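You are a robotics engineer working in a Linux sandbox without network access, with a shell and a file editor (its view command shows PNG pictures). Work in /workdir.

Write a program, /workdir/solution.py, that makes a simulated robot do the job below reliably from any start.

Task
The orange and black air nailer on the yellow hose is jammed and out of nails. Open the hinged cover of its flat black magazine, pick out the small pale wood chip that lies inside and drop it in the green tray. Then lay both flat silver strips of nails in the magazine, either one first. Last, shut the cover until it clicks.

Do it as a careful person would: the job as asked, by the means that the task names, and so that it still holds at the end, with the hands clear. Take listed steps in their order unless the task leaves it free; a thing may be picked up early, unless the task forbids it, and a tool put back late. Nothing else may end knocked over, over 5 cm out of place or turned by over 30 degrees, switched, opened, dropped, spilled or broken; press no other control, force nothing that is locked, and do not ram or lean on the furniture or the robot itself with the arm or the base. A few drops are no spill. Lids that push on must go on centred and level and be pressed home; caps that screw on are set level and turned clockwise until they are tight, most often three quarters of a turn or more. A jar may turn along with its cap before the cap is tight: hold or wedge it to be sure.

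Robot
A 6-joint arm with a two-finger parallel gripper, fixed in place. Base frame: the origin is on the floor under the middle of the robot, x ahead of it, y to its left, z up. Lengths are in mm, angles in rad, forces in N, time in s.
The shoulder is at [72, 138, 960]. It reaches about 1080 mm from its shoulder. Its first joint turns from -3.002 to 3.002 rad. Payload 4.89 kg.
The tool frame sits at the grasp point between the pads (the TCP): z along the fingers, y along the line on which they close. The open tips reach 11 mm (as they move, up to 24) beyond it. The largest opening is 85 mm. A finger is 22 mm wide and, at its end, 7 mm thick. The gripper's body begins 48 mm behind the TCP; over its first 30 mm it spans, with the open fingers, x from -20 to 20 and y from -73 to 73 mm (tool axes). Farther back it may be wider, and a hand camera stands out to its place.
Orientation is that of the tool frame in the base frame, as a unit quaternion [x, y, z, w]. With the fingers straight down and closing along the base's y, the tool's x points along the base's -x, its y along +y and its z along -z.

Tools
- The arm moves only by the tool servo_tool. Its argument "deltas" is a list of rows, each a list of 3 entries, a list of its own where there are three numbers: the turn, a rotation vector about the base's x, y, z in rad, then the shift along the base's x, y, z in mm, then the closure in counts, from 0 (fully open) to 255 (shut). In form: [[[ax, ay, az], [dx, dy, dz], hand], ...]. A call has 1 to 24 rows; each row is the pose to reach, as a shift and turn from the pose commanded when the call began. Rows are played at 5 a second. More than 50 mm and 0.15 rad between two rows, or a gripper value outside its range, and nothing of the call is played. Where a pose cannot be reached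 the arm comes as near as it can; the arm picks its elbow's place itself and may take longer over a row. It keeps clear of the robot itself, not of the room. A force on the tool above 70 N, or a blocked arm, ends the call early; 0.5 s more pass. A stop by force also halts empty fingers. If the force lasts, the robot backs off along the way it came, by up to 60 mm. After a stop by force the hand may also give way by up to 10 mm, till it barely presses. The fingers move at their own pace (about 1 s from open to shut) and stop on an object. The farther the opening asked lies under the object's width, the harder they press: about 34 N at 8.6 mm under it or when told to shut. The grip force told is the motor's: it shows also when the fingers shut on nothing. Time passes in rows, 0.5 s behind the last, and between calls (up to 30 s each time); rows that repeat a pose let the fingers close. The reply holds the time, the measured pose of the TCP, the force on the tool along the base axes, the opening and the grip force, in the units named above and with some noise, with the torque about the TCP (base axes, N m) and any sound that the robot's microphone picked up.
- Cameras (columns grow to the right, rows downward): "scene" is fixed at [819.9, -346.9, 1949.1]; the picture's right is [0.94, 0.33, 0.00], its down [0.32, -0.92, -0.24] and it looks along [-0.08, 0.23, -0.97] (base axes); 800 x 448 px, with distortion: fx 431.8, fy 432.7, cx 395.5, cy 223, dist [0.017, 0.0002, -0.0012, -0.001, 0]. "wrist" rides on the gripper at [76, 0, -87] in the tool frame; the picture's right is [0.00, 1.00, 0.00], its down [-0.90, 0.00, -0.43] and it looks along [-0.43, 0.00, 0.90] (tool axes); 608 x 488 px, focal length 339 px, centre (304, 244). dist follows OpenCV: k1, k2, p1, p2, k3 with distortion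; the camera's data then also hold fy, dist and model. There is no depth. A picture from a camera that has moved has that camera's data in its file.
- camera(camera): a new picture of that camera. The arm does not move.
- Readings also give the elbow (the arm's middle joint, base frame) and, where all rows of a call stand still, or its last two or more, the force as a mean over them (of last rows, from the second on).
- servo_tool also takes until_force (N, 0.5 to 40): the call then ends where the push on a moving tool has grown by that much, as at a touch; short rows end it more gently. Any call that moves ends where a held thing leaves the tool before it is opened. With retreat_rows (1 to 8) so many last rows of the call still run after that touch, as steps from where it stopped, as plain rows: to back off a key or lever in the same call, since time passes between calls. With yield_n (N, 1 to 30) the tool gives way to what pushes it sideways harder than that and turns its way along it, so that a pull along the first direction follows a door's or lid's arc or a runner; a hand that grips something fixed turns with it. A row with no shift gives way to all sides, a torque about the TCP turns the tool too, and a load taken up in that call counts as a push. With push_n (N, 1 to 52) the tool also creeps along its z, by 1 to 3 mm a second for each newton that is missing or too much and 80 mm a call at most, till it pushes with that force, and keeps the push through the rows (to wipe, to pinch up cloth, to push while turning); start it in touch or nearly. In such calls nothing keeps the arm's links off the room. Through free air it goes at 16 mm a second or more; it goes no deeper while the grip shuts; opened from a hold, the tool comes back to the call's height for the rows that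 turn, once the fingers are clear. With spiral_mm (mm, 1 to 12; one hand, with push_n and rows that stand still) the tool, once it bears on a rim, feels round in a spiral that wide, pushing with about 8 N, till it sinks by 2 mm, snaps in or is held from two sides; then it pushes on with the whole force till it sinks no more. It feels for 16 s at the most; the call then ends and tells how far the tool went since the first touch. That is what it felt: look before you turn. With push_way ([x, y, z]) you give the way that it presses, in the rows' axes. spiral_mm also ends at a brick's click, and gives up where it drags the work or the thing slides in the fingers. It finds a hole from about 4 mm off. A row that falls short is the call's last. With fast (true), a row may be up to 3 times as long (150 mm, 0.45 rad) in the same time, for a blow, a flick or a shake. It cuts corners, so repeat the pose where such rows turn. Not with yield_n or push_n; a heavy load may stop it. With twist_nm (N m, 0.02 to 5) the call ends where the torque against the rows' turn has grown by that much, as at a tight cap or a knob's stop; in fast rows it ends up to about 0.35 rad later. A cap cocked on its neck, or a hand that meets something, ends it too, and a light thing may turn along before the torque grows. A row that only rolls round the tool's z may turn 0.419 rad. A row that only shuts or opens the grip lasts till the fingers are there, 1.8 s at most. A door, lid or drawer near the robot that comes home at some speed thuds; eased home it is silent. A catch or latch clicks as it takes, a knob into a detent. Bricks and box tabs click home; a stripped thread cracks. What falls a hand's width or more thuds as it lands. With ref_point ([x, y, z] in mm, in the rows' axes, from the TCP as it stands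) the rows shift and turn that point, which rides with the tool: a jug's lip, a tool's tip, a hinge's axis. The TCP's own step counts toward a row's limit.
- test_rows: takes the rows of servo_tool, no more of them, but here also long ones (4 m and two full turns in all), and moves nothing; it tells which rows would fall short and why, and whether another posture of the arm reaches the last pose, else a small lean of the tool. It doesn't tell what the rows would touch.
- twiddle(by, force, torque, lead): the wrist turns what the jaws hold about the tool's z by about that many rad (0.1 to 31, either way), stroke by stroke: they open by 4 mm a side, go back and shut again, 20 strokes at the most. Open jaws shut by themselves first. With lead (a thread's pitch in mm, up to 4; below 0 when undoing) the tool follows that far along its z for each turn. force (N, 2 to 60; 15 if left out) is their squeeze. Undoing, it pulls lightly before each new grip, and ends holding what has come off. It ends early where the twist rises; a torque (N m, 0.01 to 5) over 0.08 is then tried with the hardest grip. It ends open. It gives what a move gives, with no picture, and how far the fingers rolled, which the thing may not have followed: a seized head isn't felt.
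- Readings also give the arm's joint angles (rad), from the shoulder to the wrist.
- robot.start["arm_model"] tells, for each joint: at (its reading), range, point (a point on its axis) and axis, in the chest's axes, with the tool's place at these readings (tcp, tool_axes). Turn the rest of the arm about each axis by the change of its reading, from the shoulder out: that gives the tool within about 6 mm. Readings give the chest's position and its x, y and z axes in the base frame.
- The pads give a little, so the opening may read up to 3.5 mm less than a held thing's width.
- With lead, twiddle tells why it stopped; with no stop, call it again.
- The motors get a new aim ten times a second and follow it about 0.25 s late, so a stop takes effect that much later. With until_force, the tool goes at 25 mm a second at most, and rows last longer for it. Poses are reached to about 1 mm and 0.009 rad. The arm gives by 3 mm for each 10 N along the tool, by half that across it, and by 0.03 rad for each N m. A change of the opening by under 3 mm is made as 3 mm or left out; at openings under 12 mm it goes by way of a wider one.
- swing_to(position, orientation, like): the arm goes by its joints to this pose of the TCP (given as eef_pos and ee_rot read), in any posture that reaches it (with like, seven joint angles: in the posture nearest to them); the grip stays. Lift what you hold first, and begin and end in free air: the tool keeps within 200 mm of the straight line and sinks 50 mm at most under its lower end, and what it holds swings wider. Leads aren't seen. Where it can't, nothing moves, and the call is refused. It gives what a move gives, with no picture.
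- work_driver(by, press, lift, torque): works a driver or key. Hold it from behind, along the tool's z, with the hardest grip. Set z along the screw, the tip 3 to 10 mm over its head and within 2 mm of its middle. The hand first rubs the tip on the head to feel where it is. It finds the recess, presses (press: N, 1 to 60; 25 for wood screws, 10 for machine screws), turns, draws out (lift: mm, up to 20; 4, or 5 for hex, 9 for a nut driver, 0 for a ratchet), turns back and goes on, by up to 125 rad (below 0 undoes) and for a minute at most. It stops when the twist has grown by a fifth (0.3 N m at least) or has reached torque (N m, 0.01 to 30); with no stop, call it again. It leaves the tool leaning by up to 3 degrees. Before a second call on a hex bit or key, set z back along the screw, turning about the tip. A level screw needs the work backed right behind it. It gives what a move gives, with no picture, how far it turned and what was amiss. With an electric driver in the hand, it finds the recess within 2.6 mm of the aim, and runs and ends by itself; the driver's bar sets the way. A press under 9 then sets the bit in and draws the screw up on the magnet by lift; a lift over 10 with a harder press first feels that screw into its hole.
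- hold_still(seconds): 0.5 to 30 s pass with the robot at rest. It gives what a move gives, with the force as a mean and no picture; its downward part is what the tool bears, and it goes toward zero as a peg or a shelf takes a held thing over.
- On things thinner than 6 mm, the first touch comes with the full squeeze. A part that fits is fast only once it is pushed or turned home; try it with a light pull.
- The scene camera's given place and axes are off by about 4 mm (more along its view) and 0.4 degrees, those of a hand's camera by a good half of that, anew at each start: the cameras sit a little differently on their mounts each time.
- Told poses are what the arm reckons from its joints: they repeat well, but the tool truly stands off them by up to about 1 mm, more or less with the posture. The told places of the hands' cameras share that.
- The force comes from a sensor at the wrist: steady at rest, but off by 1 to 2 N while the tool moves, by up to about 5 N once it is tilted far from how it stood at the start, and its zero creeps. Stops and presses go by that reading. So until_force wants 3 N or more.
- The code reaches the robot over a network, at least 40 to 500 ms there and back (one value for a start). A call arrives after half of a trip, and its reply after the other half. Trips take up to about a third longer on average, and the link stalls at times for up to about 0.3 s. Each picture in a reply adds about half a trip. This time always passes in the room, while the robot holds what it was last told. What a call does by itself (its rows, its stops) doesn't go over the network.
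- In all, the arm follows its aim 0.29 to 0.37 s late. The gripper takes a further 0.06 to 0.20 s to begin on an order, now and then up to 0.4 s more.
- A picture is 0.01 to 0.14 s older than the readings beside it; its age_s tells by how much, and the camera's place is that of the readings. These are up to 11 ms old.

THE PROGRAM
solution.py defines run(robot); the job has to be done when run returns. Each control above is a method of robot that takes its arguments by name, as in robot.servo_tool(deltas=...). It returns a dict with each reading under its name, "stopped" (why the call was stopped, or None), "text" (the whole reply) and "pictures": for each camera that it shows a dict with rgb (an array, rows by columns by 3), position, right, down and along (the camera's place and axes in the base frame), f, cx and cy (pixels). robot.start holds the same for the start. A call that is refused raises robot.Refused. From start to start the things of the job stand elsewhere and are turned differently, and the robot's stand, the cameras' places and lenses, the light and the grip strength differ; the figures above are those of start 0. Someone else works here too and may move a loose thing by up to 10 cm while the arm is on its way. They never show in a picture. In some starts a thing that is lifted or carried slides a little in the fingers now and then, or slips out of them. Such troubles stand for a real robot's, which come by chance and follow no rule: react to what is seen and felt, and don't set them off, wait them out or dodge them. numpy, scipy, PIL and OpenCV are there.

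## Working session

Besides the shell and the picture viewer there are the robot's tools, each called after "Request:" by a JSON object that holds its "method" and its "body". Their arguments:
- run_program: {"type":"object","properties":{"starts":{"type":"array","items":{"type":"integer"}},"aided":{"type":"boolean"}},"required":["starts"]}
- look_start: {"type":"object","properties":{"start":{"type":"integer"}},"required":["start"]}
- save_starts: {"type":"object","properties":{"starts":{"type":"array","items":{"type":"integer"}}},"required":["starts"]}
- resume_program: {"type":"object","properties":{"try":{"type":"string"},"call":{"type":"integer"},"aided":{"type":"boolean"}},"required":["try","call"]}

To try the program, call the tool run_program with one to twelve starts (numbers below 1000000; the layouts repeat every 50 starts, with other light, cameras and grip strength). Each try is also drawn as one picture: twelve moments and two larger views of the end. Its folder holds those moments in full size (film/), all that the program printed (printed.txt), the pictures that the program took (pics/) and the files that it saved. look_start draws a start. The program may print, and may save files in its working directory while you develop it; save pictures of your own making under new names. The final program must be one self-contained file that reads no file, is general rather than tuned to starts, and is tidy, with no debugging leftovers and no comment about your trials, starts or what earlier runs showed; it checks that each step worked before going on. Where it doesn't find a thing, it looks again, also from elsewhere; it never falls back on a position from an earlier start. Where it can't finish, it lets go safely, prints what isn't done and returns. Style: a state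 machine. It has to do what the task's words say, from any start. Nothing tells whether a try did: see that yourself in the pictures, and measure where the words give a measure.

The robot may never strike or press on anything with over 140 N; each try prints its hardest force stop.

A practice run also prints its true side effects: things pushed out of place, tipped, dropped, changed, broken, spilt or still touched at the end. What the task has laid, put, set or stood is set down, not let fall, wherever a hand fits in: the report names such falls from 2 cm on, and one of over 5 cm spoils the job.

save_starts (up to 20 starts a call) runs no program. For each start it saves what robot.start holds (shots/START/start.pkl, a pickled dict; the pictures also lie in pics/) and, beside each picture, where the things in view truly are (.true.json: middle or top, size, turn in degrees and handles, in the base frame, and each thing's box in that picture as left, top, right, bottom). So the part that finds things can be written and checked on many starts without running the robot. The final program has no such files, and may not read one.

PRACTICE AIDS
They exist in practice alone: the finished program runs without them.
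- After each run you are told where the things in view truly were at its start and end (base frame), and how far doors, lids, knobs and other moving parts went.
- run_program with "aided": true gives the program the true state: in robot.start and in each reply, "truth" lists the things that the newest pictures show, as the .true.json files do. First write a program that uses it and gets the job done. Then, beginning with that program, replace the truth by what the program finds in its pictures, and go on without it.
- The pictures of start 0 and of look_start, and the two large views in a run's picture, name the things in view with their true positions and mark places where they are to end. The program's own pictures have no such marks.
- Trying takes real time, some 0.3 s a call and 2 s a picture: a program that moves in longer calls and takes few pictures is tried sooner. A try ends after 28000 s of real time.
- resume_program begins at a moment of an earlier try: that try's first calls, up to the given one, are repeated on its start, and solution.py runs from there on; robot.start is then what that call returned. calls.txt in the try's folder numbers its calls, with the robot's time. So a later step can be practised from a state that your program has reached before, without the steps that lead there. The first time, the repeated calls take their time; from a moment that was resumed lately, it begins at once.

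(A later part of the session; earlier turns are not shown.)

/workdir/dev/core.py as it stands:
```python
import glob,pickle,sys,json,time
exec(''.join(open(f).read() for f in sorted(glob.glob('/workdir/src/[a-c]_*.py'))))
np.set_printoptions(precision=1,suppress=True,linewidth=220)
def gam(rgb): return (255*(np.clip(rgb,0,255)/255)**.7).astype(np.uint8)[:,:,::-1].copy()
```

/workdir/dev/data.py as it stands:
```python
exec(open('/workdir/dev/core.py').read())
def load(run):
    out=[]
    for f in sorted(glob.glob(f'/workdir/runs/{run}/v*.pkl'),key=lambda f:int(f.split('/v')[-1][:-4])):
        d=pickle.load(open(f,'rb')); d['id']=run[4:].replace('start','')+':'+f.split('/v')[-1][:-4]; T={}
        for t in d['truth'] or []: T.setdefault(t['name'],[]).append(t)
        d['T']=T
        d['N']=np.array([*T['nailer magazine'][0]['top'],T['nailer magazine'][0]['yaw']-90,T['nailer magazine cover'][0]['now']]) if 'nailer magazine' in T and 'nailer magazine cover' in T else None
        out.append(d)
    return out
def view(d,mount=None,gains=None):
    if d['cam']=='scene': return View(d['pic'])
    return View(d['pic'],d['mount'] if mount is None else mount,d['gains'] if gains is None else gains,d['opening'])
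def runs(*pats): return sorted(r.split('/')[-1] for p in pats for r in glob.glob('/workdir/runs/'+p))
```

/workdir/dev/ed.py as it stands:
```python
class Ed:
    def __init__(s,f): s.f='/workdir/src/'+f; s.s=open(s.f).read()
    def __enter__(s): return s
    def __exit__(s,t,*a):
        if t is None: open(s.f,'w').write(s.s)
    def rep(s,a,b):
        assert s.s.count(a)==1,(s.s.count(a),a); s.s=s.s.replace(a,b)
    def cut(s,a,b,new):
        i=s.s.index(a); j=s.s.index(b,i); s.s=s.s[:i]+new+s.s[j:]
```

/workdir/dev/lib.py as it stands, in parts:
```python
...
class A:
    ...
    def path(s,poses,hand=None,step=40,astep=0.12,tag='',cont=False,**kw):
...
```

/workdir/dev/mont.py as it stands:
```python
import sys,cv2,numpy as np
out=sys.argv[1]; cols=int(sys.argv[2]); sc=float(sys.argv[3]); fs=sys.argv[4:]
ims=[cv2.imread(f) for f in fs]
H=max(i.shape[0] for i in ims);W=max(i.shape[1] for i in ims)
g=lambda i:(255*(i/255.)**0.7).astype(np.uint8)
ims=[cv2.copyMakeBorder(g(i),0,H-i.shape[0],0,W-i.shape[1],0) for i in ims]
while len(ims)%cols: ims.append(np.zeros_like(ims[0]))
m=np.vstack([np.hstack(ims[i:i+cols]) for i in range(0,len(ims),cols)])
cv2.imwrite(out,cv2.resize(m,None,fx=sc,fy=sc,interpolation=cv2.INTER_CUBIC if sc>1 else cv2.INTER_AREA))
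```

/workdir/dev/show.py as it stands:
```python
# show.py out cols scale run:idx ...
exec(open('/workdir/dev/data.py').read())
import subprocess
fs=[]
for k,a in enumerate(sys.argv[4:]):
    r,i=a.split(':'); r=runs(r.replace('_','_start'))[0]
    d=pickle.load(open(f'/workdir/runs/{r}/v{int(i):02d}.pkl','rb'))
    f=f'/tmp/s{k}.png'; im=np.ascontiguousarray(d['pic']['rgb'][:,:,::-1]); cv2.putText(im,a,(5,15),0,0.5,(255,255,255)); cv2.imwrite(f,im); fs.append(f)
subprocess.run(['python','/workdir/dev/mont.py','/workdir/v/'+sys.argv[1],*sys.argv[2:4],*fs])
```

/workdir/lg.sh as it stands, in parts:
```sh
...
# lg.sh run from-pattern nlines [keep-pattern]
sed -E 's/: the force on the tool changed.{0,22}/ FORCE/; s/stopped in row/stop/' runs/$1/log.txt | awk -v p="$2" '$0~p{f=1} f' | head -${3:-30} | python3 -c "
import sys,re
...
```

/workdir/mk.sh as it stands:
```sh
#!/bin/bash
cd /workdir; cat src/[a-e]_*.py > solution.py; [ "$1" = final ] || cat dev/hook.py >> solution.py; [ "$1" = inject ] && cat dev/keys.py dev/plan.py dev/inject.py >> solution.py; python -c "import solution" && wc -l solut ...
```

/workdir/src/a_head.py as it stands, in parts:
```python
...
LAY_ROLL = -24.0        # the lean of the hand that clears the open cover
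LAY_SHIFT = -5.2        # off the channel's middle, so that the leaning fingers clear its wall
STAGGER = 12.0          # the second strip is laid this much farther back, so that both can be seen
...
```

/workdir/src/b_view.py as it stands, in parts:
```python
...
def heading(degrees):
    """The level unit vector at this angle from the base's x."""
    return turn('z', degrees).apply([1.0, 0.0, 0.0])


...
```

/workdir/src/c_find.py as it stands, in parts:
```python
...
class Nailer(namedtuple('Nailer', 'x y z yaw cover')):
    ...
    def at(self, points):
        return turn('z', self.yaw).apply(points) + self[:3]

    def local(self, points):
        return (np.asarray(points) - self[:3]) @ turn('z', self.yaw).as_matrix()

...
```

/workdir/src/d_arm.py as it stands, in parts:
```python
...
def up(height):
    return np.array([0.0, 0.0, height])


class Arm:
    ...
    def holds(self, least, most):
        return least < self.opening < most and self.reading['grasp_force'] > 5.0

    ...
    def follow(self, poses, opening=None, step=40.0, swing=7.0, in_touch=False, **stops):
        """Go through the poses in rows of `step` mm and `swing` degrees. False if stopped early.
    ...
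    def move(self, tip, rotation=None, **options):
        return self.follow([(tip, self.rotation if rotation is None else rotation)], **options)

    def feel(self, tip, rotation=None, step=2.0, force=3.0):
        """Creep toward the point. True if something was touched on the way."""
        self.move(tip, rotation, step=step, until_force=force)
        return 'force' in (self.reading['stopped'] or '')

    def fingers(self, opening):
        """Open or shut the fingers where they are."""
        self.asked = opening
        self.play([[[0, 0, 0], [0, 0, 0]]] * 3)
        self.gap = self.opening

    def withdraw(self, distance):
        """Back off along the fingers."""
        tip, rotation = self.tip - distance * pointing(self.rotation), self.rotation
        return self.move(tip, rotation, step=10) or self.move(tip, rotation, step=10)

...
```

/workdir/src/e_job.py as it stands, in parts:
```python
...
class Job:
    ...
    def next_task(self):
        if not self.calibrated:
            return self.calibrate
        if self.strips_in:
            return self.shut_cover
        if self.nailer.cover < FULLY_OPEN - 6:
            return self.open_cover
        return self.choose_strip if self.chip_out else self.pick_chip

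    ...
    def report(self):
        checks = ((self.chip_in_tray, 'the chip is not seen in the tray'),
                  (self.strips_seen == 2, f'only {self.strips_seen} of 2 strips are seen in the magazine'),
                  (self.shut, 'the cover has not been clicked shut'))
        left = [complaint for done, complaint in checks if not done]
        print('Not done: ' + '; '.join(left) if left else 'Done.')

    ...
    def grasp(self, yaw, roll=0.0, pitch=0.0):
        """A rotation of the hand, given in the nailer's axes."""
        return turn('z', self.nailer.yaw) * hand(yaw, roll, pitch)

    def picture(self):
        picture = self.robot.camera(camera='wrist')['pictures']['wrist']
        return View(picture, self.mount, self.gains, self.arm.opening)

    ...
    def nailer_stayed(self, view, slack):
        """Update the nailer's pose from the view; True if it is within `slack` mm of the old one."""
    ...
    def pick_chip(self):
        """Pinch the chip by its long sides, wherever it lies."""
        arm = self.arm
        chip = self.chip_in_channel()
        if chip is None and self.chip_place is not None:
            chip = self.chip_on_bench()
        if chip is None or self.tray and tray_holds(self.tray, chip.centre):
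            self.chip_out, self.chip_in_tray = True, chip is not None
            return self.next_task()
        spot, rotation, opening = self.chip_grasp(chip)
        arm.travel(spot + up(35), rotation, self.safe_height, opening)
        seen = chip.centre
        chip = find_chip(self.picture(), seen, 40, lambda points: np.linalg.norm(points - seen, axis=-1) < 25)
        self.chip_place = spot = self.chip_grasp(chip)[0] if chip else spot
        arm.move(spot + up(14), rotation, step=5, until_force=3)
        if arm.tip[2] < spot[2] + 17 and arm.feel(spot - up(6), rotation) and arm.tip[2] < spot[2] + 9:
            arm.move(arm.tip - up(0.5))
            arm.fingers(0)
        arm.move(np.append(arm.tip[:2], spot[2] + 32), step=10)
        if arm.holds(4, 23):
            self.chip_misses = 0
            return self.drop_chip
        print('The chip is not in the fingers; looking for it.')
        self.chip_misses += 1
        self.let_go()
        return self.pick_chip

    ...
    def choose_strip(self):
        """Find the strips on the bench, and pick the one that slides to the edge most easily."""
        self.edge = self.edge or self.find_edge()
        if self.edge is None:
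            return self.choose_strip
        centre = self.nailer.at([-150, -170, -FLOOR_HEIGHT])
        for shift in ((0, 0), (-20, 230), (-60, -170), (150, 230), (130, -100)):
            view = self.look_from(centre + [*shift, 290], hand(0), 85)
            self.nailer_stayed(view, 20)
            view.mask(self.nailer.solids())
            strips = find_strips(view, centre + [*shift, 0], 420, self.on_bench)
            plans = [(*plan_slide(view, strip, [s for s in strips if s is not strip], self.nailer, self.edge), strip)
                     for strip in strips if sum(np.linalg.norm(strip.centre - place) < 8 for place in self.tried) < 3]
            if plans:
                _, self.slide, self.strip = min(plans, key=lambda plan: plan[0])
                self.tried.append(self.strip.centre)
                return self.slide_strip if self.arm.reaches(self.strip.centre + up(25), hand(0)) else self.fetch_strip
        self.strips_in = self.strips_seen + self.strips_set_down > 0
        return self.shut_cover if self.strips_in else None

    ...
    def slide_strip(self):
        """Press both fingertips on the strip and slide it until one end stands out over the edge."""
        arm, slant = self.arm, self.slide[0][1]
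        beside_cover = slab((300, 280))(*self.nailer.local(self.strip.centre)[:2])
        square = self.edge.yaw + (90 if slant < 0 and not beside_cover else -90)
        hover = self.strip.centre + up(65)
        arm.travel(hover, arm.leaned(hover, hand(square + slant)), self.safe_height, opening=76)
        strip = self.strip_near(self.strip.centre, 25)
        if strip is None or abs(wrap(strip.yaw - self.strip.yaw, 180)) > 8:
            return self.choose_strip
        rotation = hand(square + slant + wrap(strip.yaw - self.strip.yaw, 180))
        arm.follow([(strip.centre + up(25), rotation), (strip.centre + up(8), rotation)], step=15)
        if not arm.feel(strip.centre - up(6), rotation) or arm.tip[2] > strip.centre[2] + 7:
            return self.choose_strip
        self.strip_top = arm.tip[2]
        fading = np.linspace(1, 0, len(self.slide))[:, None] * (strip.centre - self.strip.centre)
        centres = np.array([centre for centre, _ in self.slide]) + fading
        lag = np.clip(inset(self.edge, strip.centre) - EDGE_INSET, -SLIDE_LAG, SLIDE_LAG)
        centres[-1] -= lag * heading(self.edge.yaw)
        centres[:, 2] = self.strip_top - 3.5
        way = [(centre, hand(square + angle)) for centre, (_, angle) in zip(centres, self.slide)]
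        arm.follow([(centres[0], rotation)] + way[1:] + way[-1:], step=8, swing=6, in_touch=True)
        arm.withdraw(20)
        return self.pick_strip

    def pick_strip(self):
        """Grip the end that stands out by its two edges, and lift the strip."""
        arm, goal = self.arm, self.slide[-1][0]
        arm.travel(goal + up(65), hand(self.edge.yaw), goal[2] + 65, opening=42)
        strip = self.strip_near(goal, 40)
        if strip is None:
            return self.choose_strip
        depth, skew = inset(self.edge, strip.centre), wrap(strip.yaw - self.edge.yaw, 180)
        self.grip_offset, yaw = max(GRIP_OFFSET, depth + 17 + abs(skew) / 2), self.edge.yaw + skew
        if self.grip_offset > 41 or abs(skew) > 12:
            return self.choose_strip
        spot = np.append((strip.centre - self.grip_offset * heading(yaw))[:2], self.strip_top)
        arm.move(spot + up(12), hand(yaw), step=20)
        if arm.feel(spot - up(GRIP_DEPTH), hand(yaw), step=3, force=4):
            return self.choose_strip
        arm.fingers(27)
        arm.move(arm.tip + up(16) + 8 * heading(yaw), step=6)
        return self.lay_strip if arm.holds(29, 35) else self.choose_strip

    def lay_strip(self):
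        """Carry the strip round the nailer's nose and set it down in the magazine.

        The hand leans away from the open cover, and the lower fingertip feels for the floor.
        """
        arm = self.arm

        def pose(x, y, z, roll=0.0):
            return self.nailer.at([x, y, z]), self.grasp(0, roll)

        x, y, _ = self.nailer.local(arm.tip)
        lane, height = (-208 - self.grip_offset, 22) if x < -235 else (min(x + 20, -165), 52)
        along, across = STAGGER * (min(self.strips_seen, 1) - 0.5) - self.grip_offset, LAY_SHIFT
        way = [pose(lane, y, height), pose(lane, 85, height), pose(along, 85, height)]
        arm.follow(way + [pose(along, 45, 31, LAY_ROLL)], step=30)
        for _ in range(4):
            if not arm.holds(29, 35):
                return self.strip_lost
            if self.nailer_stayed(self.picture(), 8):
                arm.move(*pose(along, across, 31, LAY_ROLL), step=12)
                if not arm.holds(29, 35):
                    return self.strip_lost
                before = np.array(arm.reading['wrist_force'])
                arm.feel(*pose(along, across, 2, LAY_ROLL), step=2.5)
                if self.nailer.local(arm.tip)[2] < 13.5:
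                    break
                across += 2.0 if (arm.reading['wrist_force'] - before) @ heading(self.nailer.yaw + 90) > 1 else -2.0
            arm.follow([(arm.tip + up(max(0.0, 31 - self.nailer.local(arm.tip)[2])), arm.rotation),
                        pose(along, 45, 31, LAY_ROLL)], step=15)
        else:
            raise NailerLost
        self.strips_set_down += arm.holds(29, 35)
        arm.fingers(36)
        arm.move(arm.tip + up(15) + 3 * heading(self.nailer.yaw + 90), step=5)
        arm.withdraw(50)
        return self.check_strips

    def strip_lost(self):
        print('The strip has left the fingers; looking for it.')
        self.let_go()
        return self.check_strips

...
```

Request:
{"method": "run_program", "body": {"starts": [110,111,112,113,115,116,117,118,119,126,127,129]}}

```text
start 110: the program ran to its end; ended at 213 s after 122 calls; force stops 0; side effects: none; picture: runs/023_start110/film.png
truly, at the start (base frame, mm): nailer magazine cover middle [781.0, -144.0, 918.0], turned to -0.0 degrees (shut 0.0, open 95.0); sorting tray middle [987.0, 43.0, 897.0], turned -90.0 degrees; brad strip middle [575.0, -282.0, 881.0], turned 39.0 degrees; nailer magazine top [770.0, -148.0, 900.0], turned 90.0 degrees; brad strip middle [684.0, -422.0, 881.0], turned 120.0 degrees; brad nailer trigger middle [720.0, -208.0, 910.0], slid to -0.0 (shut 0.0, open 6.0); brad nailer middle [753.0, -204.0, 909.0], turned 90.0 degrees; nailing block middle [630.0, 50.0, 899.0], turned -10.0 degrees
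truly, at the end (base frame, mm): nailer magazine cover middle [781.0, -141.0, 918.0], turned to -0.0 degrees (shut 0.0, open 95.0); wood chip middle [987.0, 37.0, 885.0], turned -147.0 degrees; sorting tray middle [987.0, 43.0, 897.0], turned -90.0 degrees; nailer magazine top [770.0, -145.0, 900.0], turned 91.0 degrees; brad nailer trigger middle [721.0, -206.0, 910.0], slid to -0.0 (shut 0.0, open 6.0); brad nailer middle [754.0, -201.0, 909.0], turned 91.0 degrees; nailing block middle [630.0, 50.0, 899.0], turned -10.0 degrees; blow gun trigger middle [840.0, -425.0, 892.0], slid to -0.0 (shut 0.0, open 8.0); walnut panel middle [1030.0, -150.0, 889.0], turned 0.0 degrees; blow gun middle [861.0, -385.0, 892.0], turned 75.0 degrees
truly, parts that move: nailer magazine cover turns from 0 (shut) to 95 (open) degrees: -0 at the start, -0 to 95 on the way, -0 at the end; brad nailer trigger slides from 0 (shut) to 6 (open) mm: -0 at the start, -0 to -0 on the way, -0 at the end; blow gun trigger slides from 0 (shut) to 8 (open) mm: -0 at the start, -0 to -0 on the way, -0 at the end
Done.

start 111: the program ran to its end; ended at 240 s after 135 calls; force stops 0; side effects: none; picture: runs/023_start111/film.png
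truly, at the start (base frame, mm): nailer magazine cover middle [781.0, -144.0, 918.0], turned to -0.0 degrees (shut 0.0, open 95.0); sorting tray middle [910.0, 50.0, 897.0], turned -75.0 degrees; brad strip middle [664.0, -404.0, 881.0], turned -129.0 degrees; nailer magazine top [770.0, -148.0, 900.0], turned 90.0 degrees; brad strip middle [572.0, -252.0, 881.0], turned -32.0 degrees; nailing block middle [630.0, 50.0, 899.0], turned -10.0 degrees; brad nailer trigger middle [720.0, -208.0, 910.0], slid to -0.0 (shut 0.0, open 6.0); brad nailer middle [753.0, -204.0, 909.0], turned 90.0 degrees
truly, at the end (base frame, mm): nailer magazine cover middle [779.0, -141.0, 918.0], turned to -0.0 degrees (shut 0.0, open 95.0); wood chip middle [919.0, 44.0, 885.0], turned -148.0 degrees; sorting tray middle [910.0, 50.0, 897.0], turned -75.0 degrees; nailer magazine top [769.0, -145.0, 900.0], turned 91.0 degrees; brad nailer trigger middle [720.0, -206.0, 910.0], slid to -0.0 (shut 0.0, open 6.0); brad nailer middle [753.0, -201.0, 909.0], turned 91.0 degrees; nailing block middle [630.0, 50.0, 899.0], turned -10.0 degrees; blow gun trigger middle [841.0, -425.0, 892.0], slid to -0.0 (shut 0.0, open 8.0); blow gun middle [861.0, -385.0, 892.0], turned 75.0 degrees; walnut panel middle [1030.0, -150.0, 889.0], turned 0.0 degrees
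truly, parts that move: nailer magazine cover turns from 0 (shut) to 95 (open) degrees: -0 at the start, -0 to 95 on the way, -0 at the end; brad nailer trigger slides from 0 (shut) to 6 (open) mm: -0 at the start, -0 to -0 on the way, -0 at the end; blow gun trigger slides from 0 (shut) to 8 (open) mm: -0 at the start, -0 to -0 on the way, -0 at the end
Done.

start 112: the program ran to its end; ended at 261 s after 148 calls; force stops 0; side effects: none; picture: runs/023_start112/film.png
truly, at the start (base frame, mm): nailer magazine cover middle [831.0, -94.0, 918.0], turned to -0.0 degrees (shut 0.0, open 95.0); sorting tray middle [991.0, 127.0, 897.0], turned -146.0 degrees; brad strip middle [622.0, -193.0, 881.0], turned 13.0 degrees; nailer magazine top [820.0, -98.0, 900.0], turned 90.0 degrees; brad strip middle [682.0, -387.0, 881.0], turned 87.0 degrees
truly, at the end (base frame, mm): nailer magazine cover middle [831.0, -93.0, 918.0], turned to -0.0 degrees (shut 0.0, open 95.0); wood chip middle [996.0, 116.0, 885.0], turned -143.0 degrees; sorting tray middle [991.0, 127.0, 897.0], turned -146.0 degrees; nailer magazine top [820.0, -96.0, 900.0], turned 90.0 degrees; brad nailer trigger middle [770.0, -157.0, 910.0], slid to -0.0 (shut 0.0, open 6.0); brad nailer middle [803.0, -152.0, 909.0], turned 90.0 degrees; nailing block middle [680.0, 100.0, 899.0], turned -10.0 degrees; blow gun trigger middle [890.0, -375.0, 892.0], slid to -0.0 (shut 0.0, open 8.0); blow gun middle [911.0, -335.0, 892.0], turned 75.0 degrees; walnut panel middle [1080.0, -100.0, 889.0], turned 0.0 degrees
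truly, parts that move: nailer magazine cover turns from 0 (shut) to 95 (open) degrees: -0 at the start, -0 to 95 on the way, -0 at the end; brad nailer trigger slides from 0 (shut) to 6 (open) mm: -0 at the start, -0 to -0 on the way, -0 at the end; blow gun trigger slides from 0 (shut) to 8 (open) mm: -0 at the start, -0 to -0 on the way, -0 at the end
Done.

start 113: the program ran to its end; ended at 264 s after 134 calls; force stops 0; side effects: none; picture: runs/023_start113/film.png
truly, at the start (base frame, mm): nailer magazine cover middle [781.0, -194.0, 918.0], turned to -0.0 degrees (shut 0.0, open 95.0); sorting tray middle [929.0, 41.0, 897.0], turned -155.0 degrees; brad strip middle [569.0, -302.0, 881.0], turned 174.0 degrees; nailer magazine top [770.0, -198.0, 900.0], turned 90.0 degrees; brad strip middle [683.0, -429.0, 881.0], turned -167.0 degrees; brad nailer trigger middle [720.0, -258.0, 910.0], slid to -0.0 (shut 0.0, open 6.0); brad nailer middle [753.0, -254.0, 909.0], turned 90.0 degrees; nailing block middle [630.0, 0.0, 899.0], turned -10.0 degrees
truly, at the end (base frame, mm): nailer magazine cover middle [781.0, -191.0, 918.0], turned to -0.0 degrees (shut 0.0, open 95.0); wood chip middle [925.0, 45.0, 888.0], turned -143.0 degrees; sorting tray middle [929.0, 41.0, 897.0], turned -155.0 degrees; nailer magazine top [770.0, -195.0, 900.0], turned 90.0 degrees; brad nailer trigger middle [720.0, -256.0, 910.0], slid to -0.0 (shut 0.0, open 6.0); brad nailer middle [753.0, -251.0, 909.0], turned 90.0 degrees; nailing block middle [630.0, 0.0, 899.0], turned -10.0 degrees; blow gun trigger middle [841.0, -475.0, 892.0], slid to -0.0 (shut 0.0, open 8.0); walnut panel middle [1030.0, -200.0, 889.0], turned 0.0 degrees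; blow gun middle [861.0, -435.0, 892.0], turned 75.0 degrees
truly, parts that move: nailer magazine cover turns from 0 (shut) to 95 (open) degrees: -0 at the start, -0 to 95 on the way, -0 at the end; brad nailer trigger slides from 0 (shut) to 6 (open) mm: -0 at the start, -0 to -0 on the way, -0 at the end; blow gun trigger slides from 0 (shut) to 8 (open) mm: -0 at the start, -0 to -0 on the way, -0 at the end
Done.

start 115: the program ran to its end; ended at 300 s after 178 calls; force stops 0; side effects: none; picture: runs/023_start115/film.png
truly, at the start (base frame, mm): nailer magazine cover middle [831.0, -194.0, 918.0], turned to -0.0 degrees (shut 0.0, open 95.0); sorting tray middle [983.0, 55.0, 897.0], turned -2.0 degrees; brad strip middle [629.0, -278.0, 881.0], turned -141.0 degrees; nailer magazine top [820.0, -198.0, 900.0], turned 90.0 degrees; brad strip middle [658.0, -432.0, 881.0], turned -44.0 degrees; nailing block middle [680.0, 0.0, 899.0], turned -10.0 degrees
truly, at the end (base frame, mm): nailer magazine cover middle [831.0, -195.0, 918.0], turned to -0.0 degrees (shut 0.0, open 95.0); wood chip middle [984.0, 54.0, 885.0], turned -146.0 degrees; sorting tray middle [983.0, 55.0, 897.0], turned -2.0 degrees; nailer magazine top [820.0, -198.0, 900.0], turned 90.0 degrees; brad nailer trigger middle [770.0, -258.0, 910.0], slid to -0.0 (shut 0.0, open 6.0); brad nailer middle [803.0, -254.0, 909.0], turned 90.0 degrees; nailing block middle [680.0, 0.0, 899.0], turned -10.0 degrees; blow gun trigger middle [891.0, -475.0, 892.0], slid to -0.0 (shut 0.0, open 8.0); blow gun middle [911.0, -435.0, 892.0], turned 75.0 degrees; walnut panel middle [1080.0, -200.0, 889.0], turned 0.0 degrees
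truly, parts that move: nailer magazine cover turns from 0 (shut) to 95 (open) degrees: -0 at the start, -0 to 95 on the way, -0 at the end; brad nailer trigger slides from 0 (shut) to 6 (open) mm: -0 at the start, -0 to -0 on the way, -0 at the end; blow gun trigger slides from 0 (shut) to 8 (open) mm: -0 at the start, -0 to -0 on the way, -0 at the end
Not done: only 0 of 2 strips are seen in the magazine

start 116: the program ran to its end; ended at 253 s after 124 calls; force stops 0; side effects: none; picture: runs/023_start116/film.png
truly, at the start (base frame, mm): nailer magazine cover middle [831.0, -144.0, 918.0], turned to -0.0 degrees (shut 0.0, open 95.0); sorting tray middle [957.0, 23.0, 897.0], turned -166.0 degrees; brad strip middle [650.0, -360.0, 881.0], turned -88.0 degrees; nailer magazine top [820.0, -148.0, 900.0], turned 90.0 degrees; brad strip middle [684.0, -422.0, 881.0], turned 89.0 degrees; brad nailer trigger middle [770.0, -208.0, 910.0], slid to -0.0 (shut 0.0, open 6.0); brad nailer middle [803.0, -204.0, 909.0], turned 90.0 degrees; nailing block middle [680.0, 50.0, 899.0], turned -10.0 degrees
truly, at the end (base frame, mm): nailer magazine cover middle [831.0, -142.0, 918.0], turned to -0.0 degrees (shut 0.0, open 95.0); wood chip middle [898.0, -32.0, 888.0], turned -73.0 degrees; sorting tray middle [957.0, 23.0, 897.0], turned -166.0 degrees; nailer magazine top [820.0, -145.0, 900.0], turned 91.0 degrees; brad nailer trigger middle [770.0, -206.0, 910.0], slid to -0.0 (shut 0.0, open 6.0); brad nailer middle [803.0, -201.0, 909.0], turned 91.0 degrees; nailing block middle [680.0, 50.0, 899.0], turned -10.0 degrees; blow gun trigger middle [890.0, -425.0, 892.0], slid to -0.0 (shut 0.0, open 8.0); walnut panel middle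 [1080.0, -150.0, 889.0], turned 0.0 degrees; blow gun middle [911.0, -385.0, 892.0], turned 75.0 degrees
truly, parts that move: nailer magazine cover turns from 0 (shut) to 95 (open) degrees: -0 at the start, -0 to 95 on the way, -0 at the end; brad nailer trigger slides from 0 (shut) to 6 (open) mm: -0 at the start, -0 to -0 on the way, -0 at the end; blow gun trigger slides from 0 (shut) to 8 (open) mm: -0 at the start, -0 to -0 on the way, -0 at the end
The chip was not delivered; looking for it.
Done.

start 117: the program ran to its end; ended at 251 s after 122 calls; force stops 0; side effects: none; picture: runs/023_start117/film.png
truly, at the start (base frame, mm): nailer magazine cover middle [831.0, -194.0, 918.0], turned to -0.0 degrees (shut 0.0, open 95.0); sorting tray middle [998.0, 9.0, 897.0], turned 74.0 degrees; brad strip middle [594.0, -583.0, 881.0], turned -178.0 degrees; nailer magazine top [820.0, -198.0, 900.0], turned 90.0 degrees; brad strip middle [610.0, -314.0, 881.0], turned 154.0 degrees; nailing block middle [680.0, 0.0, 899.0], turned -10.0 degrees; brad nailer trigger middle [770.0, -258.0, 910.0], slid to -0.0 (shut 0.0, open 6.0); brad nailer middle [803.0, -254.0, 909.0], turned 90.0 degrees
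truly, at the end (base frame, mm): nailer magazine cover middle [831.0, -192.0, 918.0], turned to -0.0 degrees (shut 0.0, open 95.0); wood chip middle [994.0, 6.0, 888.0], turned -175.0 degrees; sorting tray middle [998.0, 9.0, 897.0], turned 74.0 degrees; nailer magazine top [820.0, -196.0, 900.0], turned 90.0 degrees; brad nailer trigger middle [771.0, -256.0, 910.0], slid to -0.0 (shut 0.0, open 6.0); brad nailer middle [804.0, -252.0, 909.0], turned 90.0 degrees; nailing block middle [680.0, 0.0, 899.0], turned -10.0 degrees; blow gun trigger middle [890.0, -475.0, 892.0], slid to -0.0 (shut 0.0, open 8.0); walnut panel middle [1080.0, -200.0, 889.0], turned 0.0 degrees; blow gun middle [911.0, -435.0, 892.0], turned 75.0 degrees
truly, parts that move: nailer magazine cover turns from 0 (shut) to 95 (open) degrees: -0 at the start, -0 to 95 on the way, -0 at the end; brad nailer trigger slides from 0 (shut) to 6 (open) mm: -0 at the start, -0 to -0 on the way, -0 at the end; blow gun trigger slides from 0 (shut) to 8 (open) mm: -0 at the start, -0 to -0 on the way, -0 at the end
Done.

start 118: the program ran to its end; ended at 284 s after 136 calls; force stops 0; side effects: none; picture: runs/023_start118/film.png
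truly, at the start (base frame, mm): nailer magazine cover middle [831.0, -194.0, 918.0], turned to -0.0 degrees (shut 0.0, open 95.0); sorting tray middle [1029.0, 7.0, 897.0], turned 11.0 degrees; brad strip middle [749.0, -433.0, 881.0], turned -85.0 degrees; nailer magazine top [820.0, -198.0, 900.0], turned 90.0 degrees; brad strip middle [601.0, -336.0, 881.0], turned 177.0 degrees; brad nailer trigger middle [770.0, -258.0, 910.0], slid to -0.0 (shut 0.0, open 6.0); brad nailer middle [803.0, -254.0, 909.0], turned 90.0 degrees
truly, at the end (base frame, mm): nailer magazine cover middle [830.0, -193.0, 918.0], turned to -0.0 degrees (shut 0.0, open 95.0); wood chip middle [1029.0, 11.0, 885.0], turned -139.0 degrees; sorting tray middle [1029.0, 7.0, 897.0], turned 11.0 degrees; nailer magazine top [820.0, -196.0, 900.0], turned 90.0 degrees; brad nailer trigger middle [770.0, -257.0, 910.0], slid to -0.0 (shut 0.0, open 6.0); brad nailer middle [803.0, -253.0, 909.0], turned 90.0 degrees; nailing block middle [680.0, 0.0, 899.0], turned -10.0 degrees; blow gun trigger middle [891.0, -475.0, 892.0], slid to -0.0 (shut 0.0, open 8.0); blow gun middle [911.0, -435.0, 892.0], turned 75.0 degrees; walnut panel middle [1080.0, -200.0, 889.0], turned 0.0 degrees
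truly, parts that move: nailer magazine cover turns from 0 (shut) to 95 (open) degrees: -0 at the start, -0 to 95 on the way, -0 at the end; brad nailer trigger slides from 0 (shut) to 6 (open) mm: -0 at the start, -0 to -0 on the way, -0 at the end; blow gun trigger slides from 0 (shut) to 8 (open) mm: -0 at the start, -0 to -0 on the way, -0 at the end
Done.

start 119: the program ran to its end; ended at 263 s after 123 calls; force stops 0; side effects: none; picture: runs/023_start119/film.png
truly, at the start (base frame, mm): nailer magazine cover middle [781.0, -194.0, 918.0], turned to -0.0 degrees (shut 0.0, open 95.0); sorting tray middle [920.0, -16.0, 897.0], turned 178.0 degrees; brad strip middle [701.0, -453.0, 881.0], turned 14.0 degrees; nailer magazine top [770.0, -198.0, 900.0], turned 90.0 degrees; brad strip middle [565.0, -378.0, 881.0], turned 30.0 degrees; nailing block middle [630.0, 0.0, 899.0], turned -10.0 degrees; spare charger middle [680.0, 220.0, 905.0], turned -94.0 degrees
truly, at the end (base frame, mm): nailer magazine cover middle [780.0, -192.0, 918.0], turned to -0.0 degrees (shut 0.0, open 95.0); wood chip middle [913.0, -17.0, 885.0], turned -143.0 degrees; sorting tray middle [920.0, -16.0, 897.0], turned 178.0 degrees; nailer magazine top [769.0, -195.0, 900.0], turned 91.0 degrees; brad nailer trigger middle [720.0, -256.0, 910.0], slid to -0.0 (shut 0.0, open 6.0); brad nailer middle [753.0, -252.0, 909.0], turned 91.0 degrees; nailing block middle [630.0, 0.0, 899.0], turned -10.0 degrees; blow gun trigger middle [841.0, -475.0, 892.0], slid to -0.0 (shut 0.0, open 8.0); blow gun middle [861.0, -435.0, 892.0], turned 75.0 degrees; walnut panel middle [1030.0, -200.0, 889.0], turned 0.0 degrees
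truly, parts that move: nailer magazine cover turns from 0 (shut) to 95 (open) degrees: -0 at the start, -0 to 95 on the way, -0 at the end; brad nailer trigger slides from 0 (shut) to 6 (open) mm: -0 at the start, -0 to -0 on the way, -0 at the end; blow gun trigger slides from 0 (shut) to 8 (open) mm: -0 at the start, -0 to -0 on the way, -0 at the end
Done.

start 126: the program ran to its end; ended at 264 s after 128 calls; force stops 0; side effects: none; picture: runs/023_start126/film.png
truly, at the start (base frame, mm): nailer magazine cover middle [781.0, -94.0, 918.0], turned to -0.0 degrees (shut 0.0, open 95.0); sorting tray middle [976.0, 116.0, 897.0], turned 98.0 degrees; brad strip middle [601.0, -285.0, 881.0], turned 3.0 degrees; nailer magazine top [770.0, -98.0, 900.0], turned 90.0 degrees; brad strip middle [712.0, -357.0, 881.0], turned -158.0 degrees
truly, at the end (base frame, mm): nailer magazine cover middle [780.0, -92.0, 918.0], turned to -0.0 degrees (shut 0.0, open 95.0); wood chip middle [978.0, 123.0, 885.0], turned -171.0 degrees; sorting tray middle [976.0, 116.0, 897.0], turned 98.0 degrees; nailer magazine top [770.0, -95.0, 900.0], turned 90.0 degrees; brad nailer trigger middle [720.0, -156.0, 910.0], slid to -0.0 (shut 0.0, open 6.0); brad nailer middle [753.0, -151.0, 909.0], turned 90.0 degrees; nailing block middle [630.0, 100.0, 899.0], turned -10.0 degrees; blow gun trigger middle [840.0, -375.0, 892.0], slid to -0.0 (shut 0.0, open 8.0); walnut panel middle [1030.0, -100.0, 889.0], turned 0.0 degrees; blow gun middle [861.0, -335.0, 892.0], turned 75.0 degrees
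truly, parts that move: nailer magazine cover turns from 0 (shut) to 95 (open) degrees: -0 at the start, -0 to 95 on the way, -0 at the end; brad nailer trigger slides from 0 (shut) to 6 (open) mm: -0 at the start, -0 to -0 on the way, -0 at the end; blow gun trigger slides from 0 (shut) to 8 (open) mm: -0 at the start, -0 to -0 on the way, -0 at the end
Done.

start 127: the program ran to its end; ended at 268 s after 135 calls; force stops 0; side effects: none; picture: runs/023_start127/film.png
truly, at the start (base frame, mm): nailer magazine cover middle [881.0, -144.0, 918.0], turned to -0.0 degrees (shut 0.0, open 95.0); sorting tray middle [989.0, 79.0, 897.0], turned 12.0 degrees; brad strip middle [667.0, -300.0, 881.0], turned 4.0 degrees; nailer magazine top [870.0, -148.0, 900.0], turned 90.0 degrees; brad strip middle [700.0, -405.0, 881.0], turned -90.0 degrees; nailing block middle [730.0, 50.0, 899.0], turned -10.0 degrees; spare charger middle [780.0, 270.0, 905.0], turned -94.0 degrees
truly, at the end (base frame, mm): nailer magazine cover middle [881.0, -141.0, 918.0], turned to -0.0 degrees (shut 0.0, open 95.0); wood chip middle [988.0, 73.0, 885.0], turned -144.0 degrees; sorting tray middle [989.0, 79.0, 897.0], turned 12.0 degrees; nailer magazine top [870.0, -144.0, 900.0], turned 90.0 degrees; brad nailer trigger middle [821.0, -205.0, 910.0], slid to -0.0 (shut 0.0, open 6.0); brad nailer middle [854.0, -200.0, 909.0], turned 90.0 degrees; nailing block middle [730.0, 50.0, 899.0], turned -10.0 degrees; blow gun trigger middle [940.0, -425.0, 892.0], slid to -0.0 (shut 0.0, open 8.0); walnut panel middle [1130.0, -150.0, 889.0], turned 0.0 degrees; blow gun middle [961.0, -385.0, 892.0], turned 75.0 degrees
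truly, parts that move: nailer magazine cover turns from 0 (shut) to 95 (open) degrees: -0 at the start, -0 to 95 on the way, -0 at the end; brad nailer trigger slides from 0 (shut) to 6 (open) mm: -0 at the start, -0 to -0 on the way, -0 at the end; blow gun trigger slides from 0 (shut) to 8 (open) mm: -0 at the start, -0 to -0 on the way, -0 at the end
Done.

start 129: the program ran to its end; ended at 230 s after 122 calls; force stops 0; side effects: none; picture: runs/023_start129/film.png
truly, at the start (base frame, mm): nailer magazine cover middle [831.0, -94.0, 918.0], turned to -0.0 degrees (shut 0.0, open 95.0); sorting tray middle [946.0, 126.0, 897.0], turned 12.0 degrees; brad strip middle [699.0, -307.0, 881.0], turned -108.0 degrees; nailer magazine top [820.0, -98.0, 900.0], turned 90.0 degrees; brad strip middle [650.0, -355.0, 881.0], turned -90.0 degrees; brad nailer trigger middle [770.0, -158.0, 910.0], slid to -0.0 (shut 0.0, open 6.0); brad nailer middle [803.0, -154.0, 909.0], turned 90.0 degrees; nailing block middle [680.0, 100.0, 899.0], turned -10.0 degrees; blow gun middle [911.0, -335.0, 892.0], turned 75.0 degrees
truly, at the end (base frame, mm): nailer magazine cover middle [830.0, -91.0, 918.0], turned to -0.0 degrees (shut 0.0, open 95.0); wood chip middle [953.0, 130.0, 885.0], turned -154.0 degrees; sorting tray middle [946.0, 126.0, 897.0], turned 12.0 degrees; nailer magazine top [819.0, -95.0, 900.0], turned 91.0 degrees; brad nailer trigger middle [770.0, -156.0, 910.0], slid to -0.0 (shut 0.0, open 6.0); brad nailer middle [803.0, -151.0, 909.0], turned 91.0 degrees; nailing block middle [680.0, 100.0, 899.0], turned -10.0 degrees; blow gun trigger middle [890.0, -375.0, 892.0], slid to -0.0 (shut 0.0, open 8.0); walnut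 panel middle [1080.0, -100.0, 889.0], turned 0.0 degrees; blow gun middle [911.0, -335.0, 892.0], turned 75.0 degrees
truly, parts that move: nailer magazine cover turns from 0 (shut) to 95 (open) degrees: -0 at the start, -0 to 95 on the way, -0 at the end; brad nailer trigger slides from 0 (shut) to 6 (open) mm: -0 at the start, -0 to -0 on the way, -0 at the end; blow gun trigger slides from 0 (shut) to 8 (open) mm: -0 at the start, -0 to -0 on the way, -0 at the end
Done.
```

```bash
cd /workdir && for r in runs/023*; do echo -n "$r "; grep -E "^STATE|count_strips" $r/log.txt | awk '{printf "%s ", $2}' | sed 's/locate_nailer calibrate open_cover/LKO/; s/choose_strip/?/g; s/slide_strip/s/g; s/pick_strip/p/g; s/lay_strip/y/g; s/check_strips/v/g; s/pick_chip/c/g; s/drop_chip/d/g; s/shut_cover/Z/'; echo; done; grep -A8 "STATE check_strips" runs/023_start115/log.txt | grep PIC; python dev/verify.py "023*"
```

```text
runs/023_start110 LKO c d ? s p y v 1 ? s p y v 2 Z 
runs/023_start111 LKO c d ? s p y v 1 ? s p ? s p y v 2 Z 
runs/023_start112 LKO c d ? s p ? s p y v 1 ? s p ? s p y v 2 Z 
runs/023_start113 LKO c d ? s p y v 1 ? s ? s p y v 2 Z 
runs/023_start115 LKO c d ? s p y v 1 ? s p y locate_nailer ? s p y v 0 ? Z 
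runs/023_start116 LKO c d c ? s p y v 1 ? s p y v 2 Z 
runs/023_start117 LKO c d ? s p y v 1 ? s p y v 2 Z 
runs/023_start118 LKO c d ? s p y v 1 ? s p ? s p y v 2 Z 
runs/023_start119 LKO c d ? s p y v 1 ? s p y v 2 Z 
runs/023_start126 LKO c d ? s p y v 1 ? s p y v 2 Z 
runs/023_start127 LKO c d ? s p y v 1 ? s p ? s p y v 2 Z 
runs/023_start129 LKO c d ? s p y v 1 ? s p y v 2 Z 
  PIC 22 wrist 
  PIC 23 wrist 
  PIC 39 wrist 
  PIC 40 wrist Traceback (most recent call last):
  File "/workdir/dev/verify.py", line 9, in <module>
    k=[i for i,s in enumerate(share) if s>0.12][-1]
      ~~~~~~~~~~~~~~~~~~~~~~~~~~~~~~~~~~~~~~~~~^^^^
IndexError: list index out of range
```

View /workdir/v/a.png

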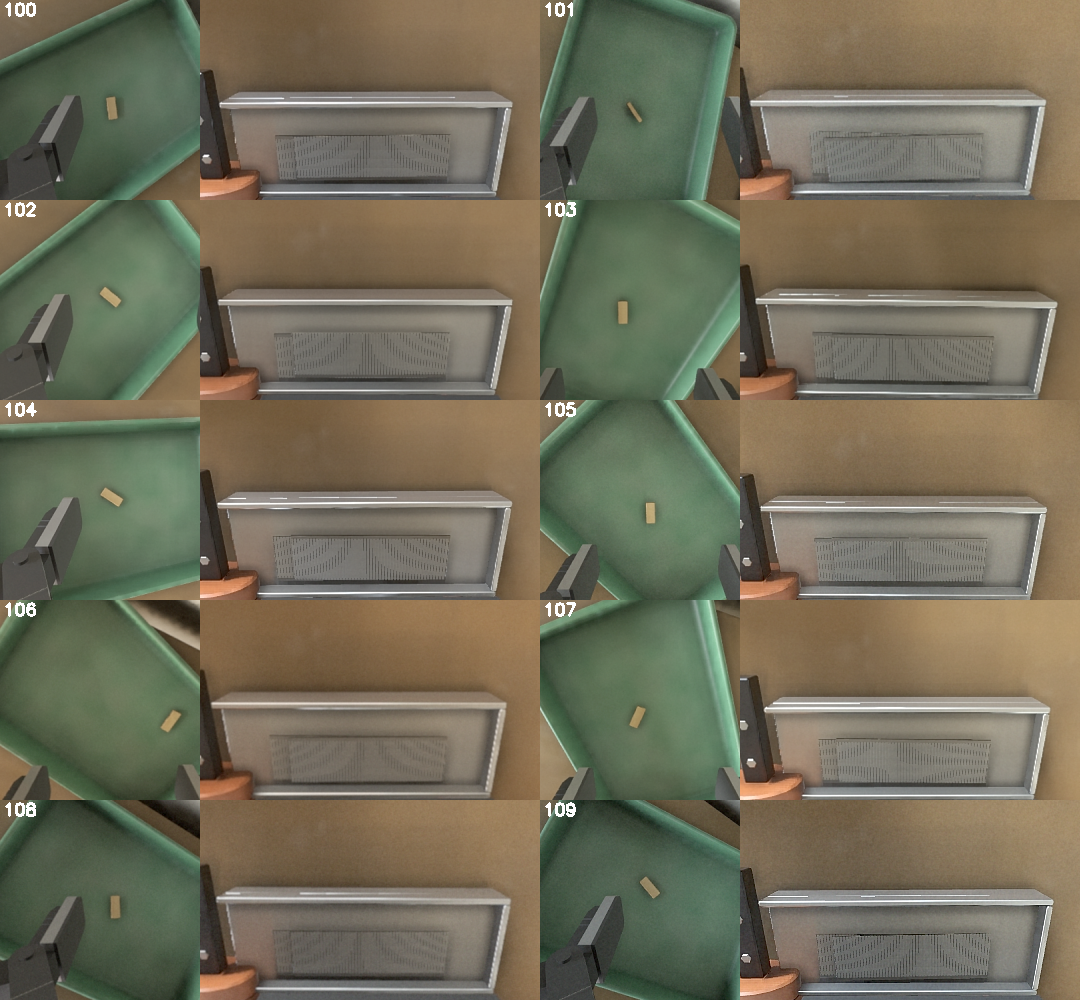

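```bash
cd /workdir && awk '/STATE lay_strip/{n++} n>=2' runs/023_start115/log.txt | sed -E 's/: the force on the tool changed.{0,22}/ FORCE/; s/ +/ /g' | head -26 | cut -c1-140; python dev/show.py a.png 3 0.6 023_115:21 023_115:27 023_115:28 023_115:31 023_115:38 023_115:39
```

```text
STATE lay_strip
 #100 t170 [-27.6 55. 28.8] yaw0 F [-0.2 -0.3 0.1] w 32.0 g 28.0 
 #101 t171 [-28.2 45.1 31.5] yaw0 F [ 0.1 -0.7 -0.3] w 32.0 g 27.2 
 PIC 27 wrist 
 track_nailer N[ 819. -196.7 899.4 0.2 96.7]
 #103 t173 [-28.1 -5.7 30.4] yaw0 F [ 0.8 -0.1 -0.9] w 32.0 g 27.9 
 #104 t176 [-27.6 -5.6 15.5] yaw0 F [ 0.3 -0.9 0.2] w 32.0 g 27.5 stopped in row 9 FORCE
 #105 t178 [-28.5 45.3 31.2] yaw0 F [ 0.5 -0.9 -0.8] w 32.0 g 27.9 
 PIC 28 wrist 
 track_nailer N[ 819.2 -196.9 899.4 0.2 96.6]
 #107 t179 [-27.8 -7.2 30.5] yaw1 F [ 0.6 -0.5 -0.2] w 32.0 g 27.6 
 #108 t182 [-27.7 -7.2 14.5] yaw0 F [ 0.8 -0.6 -0.3] w 32.0 g 27.4 stopped in row 9 FORCE
 #109 t184 [-27.9 45.3 31.3] yaw0 F [ 0.3 -0.8 -0.5] w 32.0 g 27.8 
 PIC 29 wrist 
 track_nailer N[ 819.2 -196.7 899.4 0.2 96.4]
 #111 t186 [-28.2 -9.3 30.6] yaw1 F [ 0.8 -0.2 -0.6] w 32.0 g 27.4 
 #112 t188 [-28.4 -8.8 23.1] yaw0 F [ 0.3 -0.3 -0.6] w 32.0 g 28.0 stopped in row 5 FORCE
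 #113 t189 [-28. 44.8 31.8] yaw1 F [ 1.1 -0.4 0.1] w 32.0 g 27.8 
 PIC 30 wrist 
 track_nailer N[ 819.1 -197. 899.4 0.2 96.8]
 #115 t191 [-28.3 -10.2 30.4] yaw0 F [-0.2 3.3 -0.9] w 32.0 g 27.7 
 #116 t192 [-28.2 -10.4 29.4] yaw0 F [ 0.5 2.2 -1.9] w 32.0 g 27.0 stopped in row 3 FORCE
 #117 t194 [-28.1 44.5 31.5] yaw0 F [ 0.6 -1.5 -0.9] w 32.0 g 28.5 
 #118 t195 [-27.8 44.1 25. ] yaw0 F [ 0.5 -0.6 -0.6] w 32.0 g 28.4 stopped in row 4 FORCE
 #119 t197 [-27.7 44.4 25.8] yaw0 F [ 0.4 -0.7 -0.4] w 38.1 g 0.1 
 #120 t198 [-28.1 56.9 53.4] yaw0 F [ 1.3 -0.4 -0.7] w 38.1 g 0.1 
```

View /workdir/v/a.png

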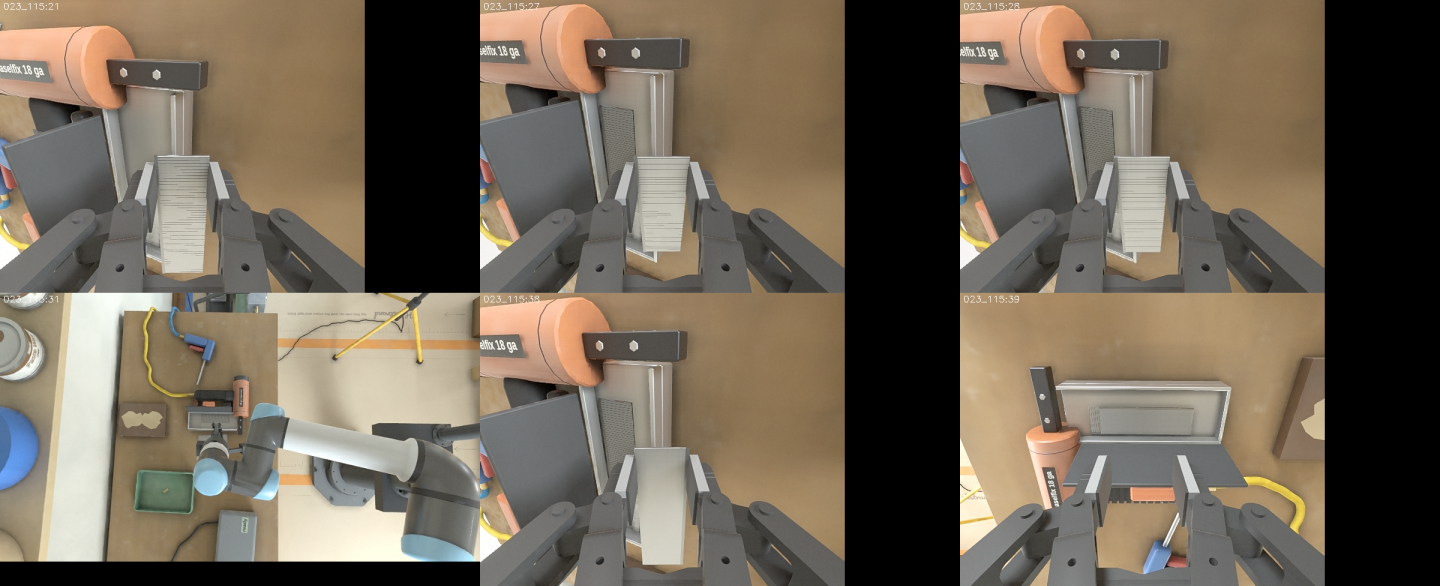

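```bash
cd /workdir && cat > dev/t13.py <<'EOF'
exec(open('dev/data.py').read())
out=[]
for r in runs('015*','016*','017*','018*','019*','020*','021*'):
    for d in load(r):
        if d['state']=='lay_strip' and d['truth']:
            R=Rotation.from_quat(d['quat'])
            for t in d['T'].get('brad strip',[]):
                p=R.inv().apply(np.array(t['centre'])-d['tip'])
                if np.linalg.norm(p)<60 and abs(p[1])<5: out.append((round(float(p[2]),1),round(float(p[0]),1),t['tilt'],d['id']))
out.sort(); print(len(out)); print(out[:4]); print(out[-10:]); print(np.percentile([o[0] for o in out],[10,50,90]))
EOF
python dev/t13.py; for r in runs/023*; do awk '/^STATE/{s=$2} s=="lay_strip" && /force on the tool/{printf "%s ", $0~/\]/ ? gensub(/.*t[0-9]+ \[([^]]*)\].*/,"[\\1]",1) : ""}' $r/log.txt | sed 's/  */ /g'; done
```

```text
92
[(-15.9, -57.7, 24, '123:27'), (-8.9, -33.5, 24, '121:24'), (-8.6, -33.1, 24, '123:24'), (-8.2, -33.9, 24, '75:37')]
[(-3.4, -32.6, 25, '76:31'), (-3.3, -34.7, 25, '79:27'), (-3.3, -33.2, 24, '57:24'), (-3.3, -32.1, 25, '120:39'), (-3.0, -34.1, 24, '79:26'), (-2.8, -34.0, 25, '57:30'), (-2.5, -33.3, 24, '64:31'), (-2.0, -33.1, 24, '64:30'), (-1.1, -32.3, 24, '50:24'), (-0.9, -32.0, 25, '64:24')]
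[-8.  -6.5 -3.4]
[-39.3 -5.2 12.7] [-28.4 -6. 10.8] [-40.4 -5.8 9.2] [-28.2 -5.8 10.1] [-43.1 -5.6 8.6] [-30.9 -5.6 8.8] [-39.8 -5.9 10.1] [-27.7 -5.6 10.4] [-40.2 -5.5 9.1] [-27.6 -5.6 15.5] [-27.7 -7.2 14.5] [-28.4 -8.8 23.1] [-28.2 -10.4 29.4] [-27.8 44.1 25. ] [-28.1 -5.5 8.9] [-40.8 -5.7 9.1] [-27.5 -5.6 9.1] [-40.4 -5.9 10.9] [-31. -6.4 10.1] [-39.5 -5.2 9.3] [-31. -5.2 9.2] [-39.9 -5.6 11.2] [-28.1 -6. 9.6] [-39.7 -5.8 9.9] [-27.9 -6.2 9.2] [-40.2 -5.5 9.3] [-28.9 -5.6 10. ] [-40.3 -5.4 10.6] [-28.1 -6.2 9.6] 
```

```bash
cd /workdir && cat > /tmp/e7.py <<'EOF'
import sys; sys.path.insert(0,'dev')
from ed import Ed
with Ed('e_job.py') as e:
    e.cut("    def lay_strip(self):", "    def strip_lost(self):", '''    def lay_strip(self):
        """Carry the strip round the nailer's nose and set it down in the magazine.

        The hand leans away from the open cover, and the lower fingertip feels for the floor.
        A strip that droops in the fingers touches first, and is levelled by a firmer push.
        """
        arm = self.arm

        def pose(x, y, z, roll=0.0):
            return self.nailer.at([x, y, z]), self.grasp(0, roll)

        def height():
            return self.nailer.local(arm.tip)[2]

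        x, y, _ = self.nailer.local(arm.tip)
        lane, level = (-208 - self.grip_offset, 22) if x < -235 else (min(x + 20, -165), 52)
        along = STAGGER * (min(self.strips_seen, 1) - 0.5) - self.grip_offset
        way = [pose(lane, y, level), pose(lane, 85, level), pose(along, 85, level)]
        arm.follow(way + [pose(along, 45, 31, LAY_ROLL)], step=30)
        for _ in range(3):
            if arm.holds(29, 35) and self.nailer_stayed(self.picture(), 8):
                arm.move(*pose(along, LAY_SHIFT, 31, LAY_ROLL), step=12)
                for force in (3, 7):
                    if arm.holds(29, 35) and height() > 13.5:
                        arm.feel(*pose(along, LAY_SHIFT, 2, LAY_ROLL), step=2.5, force=force)
                if height() < 21:
                    break
            if not arm.holds(29, 35):
                return self.strip_lost
            arm.follow([(arm.tip + up(max(0.0, 31 - height())), arm.rotation), pose(along, 45, 31, LAY_ROLL)], step=15)
        else:
            arm.move(*pose(along, 85, 31), step=15)
            raise NailerLost
        self.strips_set_down += arm.holds(29, 35)
        arm.fingers(36)
        arm.move(arm.tip + up(15) + 3 * heading(self.nailer.yaw + 90), step=5)
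        arm.withdraw(50)
        return self.check_strips

''')
    e.rep("print('Not done: ' + '; '.join(left)", "print('Not done, or not confirmed: ' + '; '.join(left)")
EOF
python /tmp/e7.py; ./mk.sh; sed -i "s/k=\[i for i,s in enumerate(share) if s>0.12\]\[-1\]/k=[i for i,s in enumerate(share) if s>min(0.12,0.6*max(share))][-1]/" dev/verify.py; python dev/verify.py "023*"; awk 'length>120' src/*.py
```

```text
1353 solution.py
```

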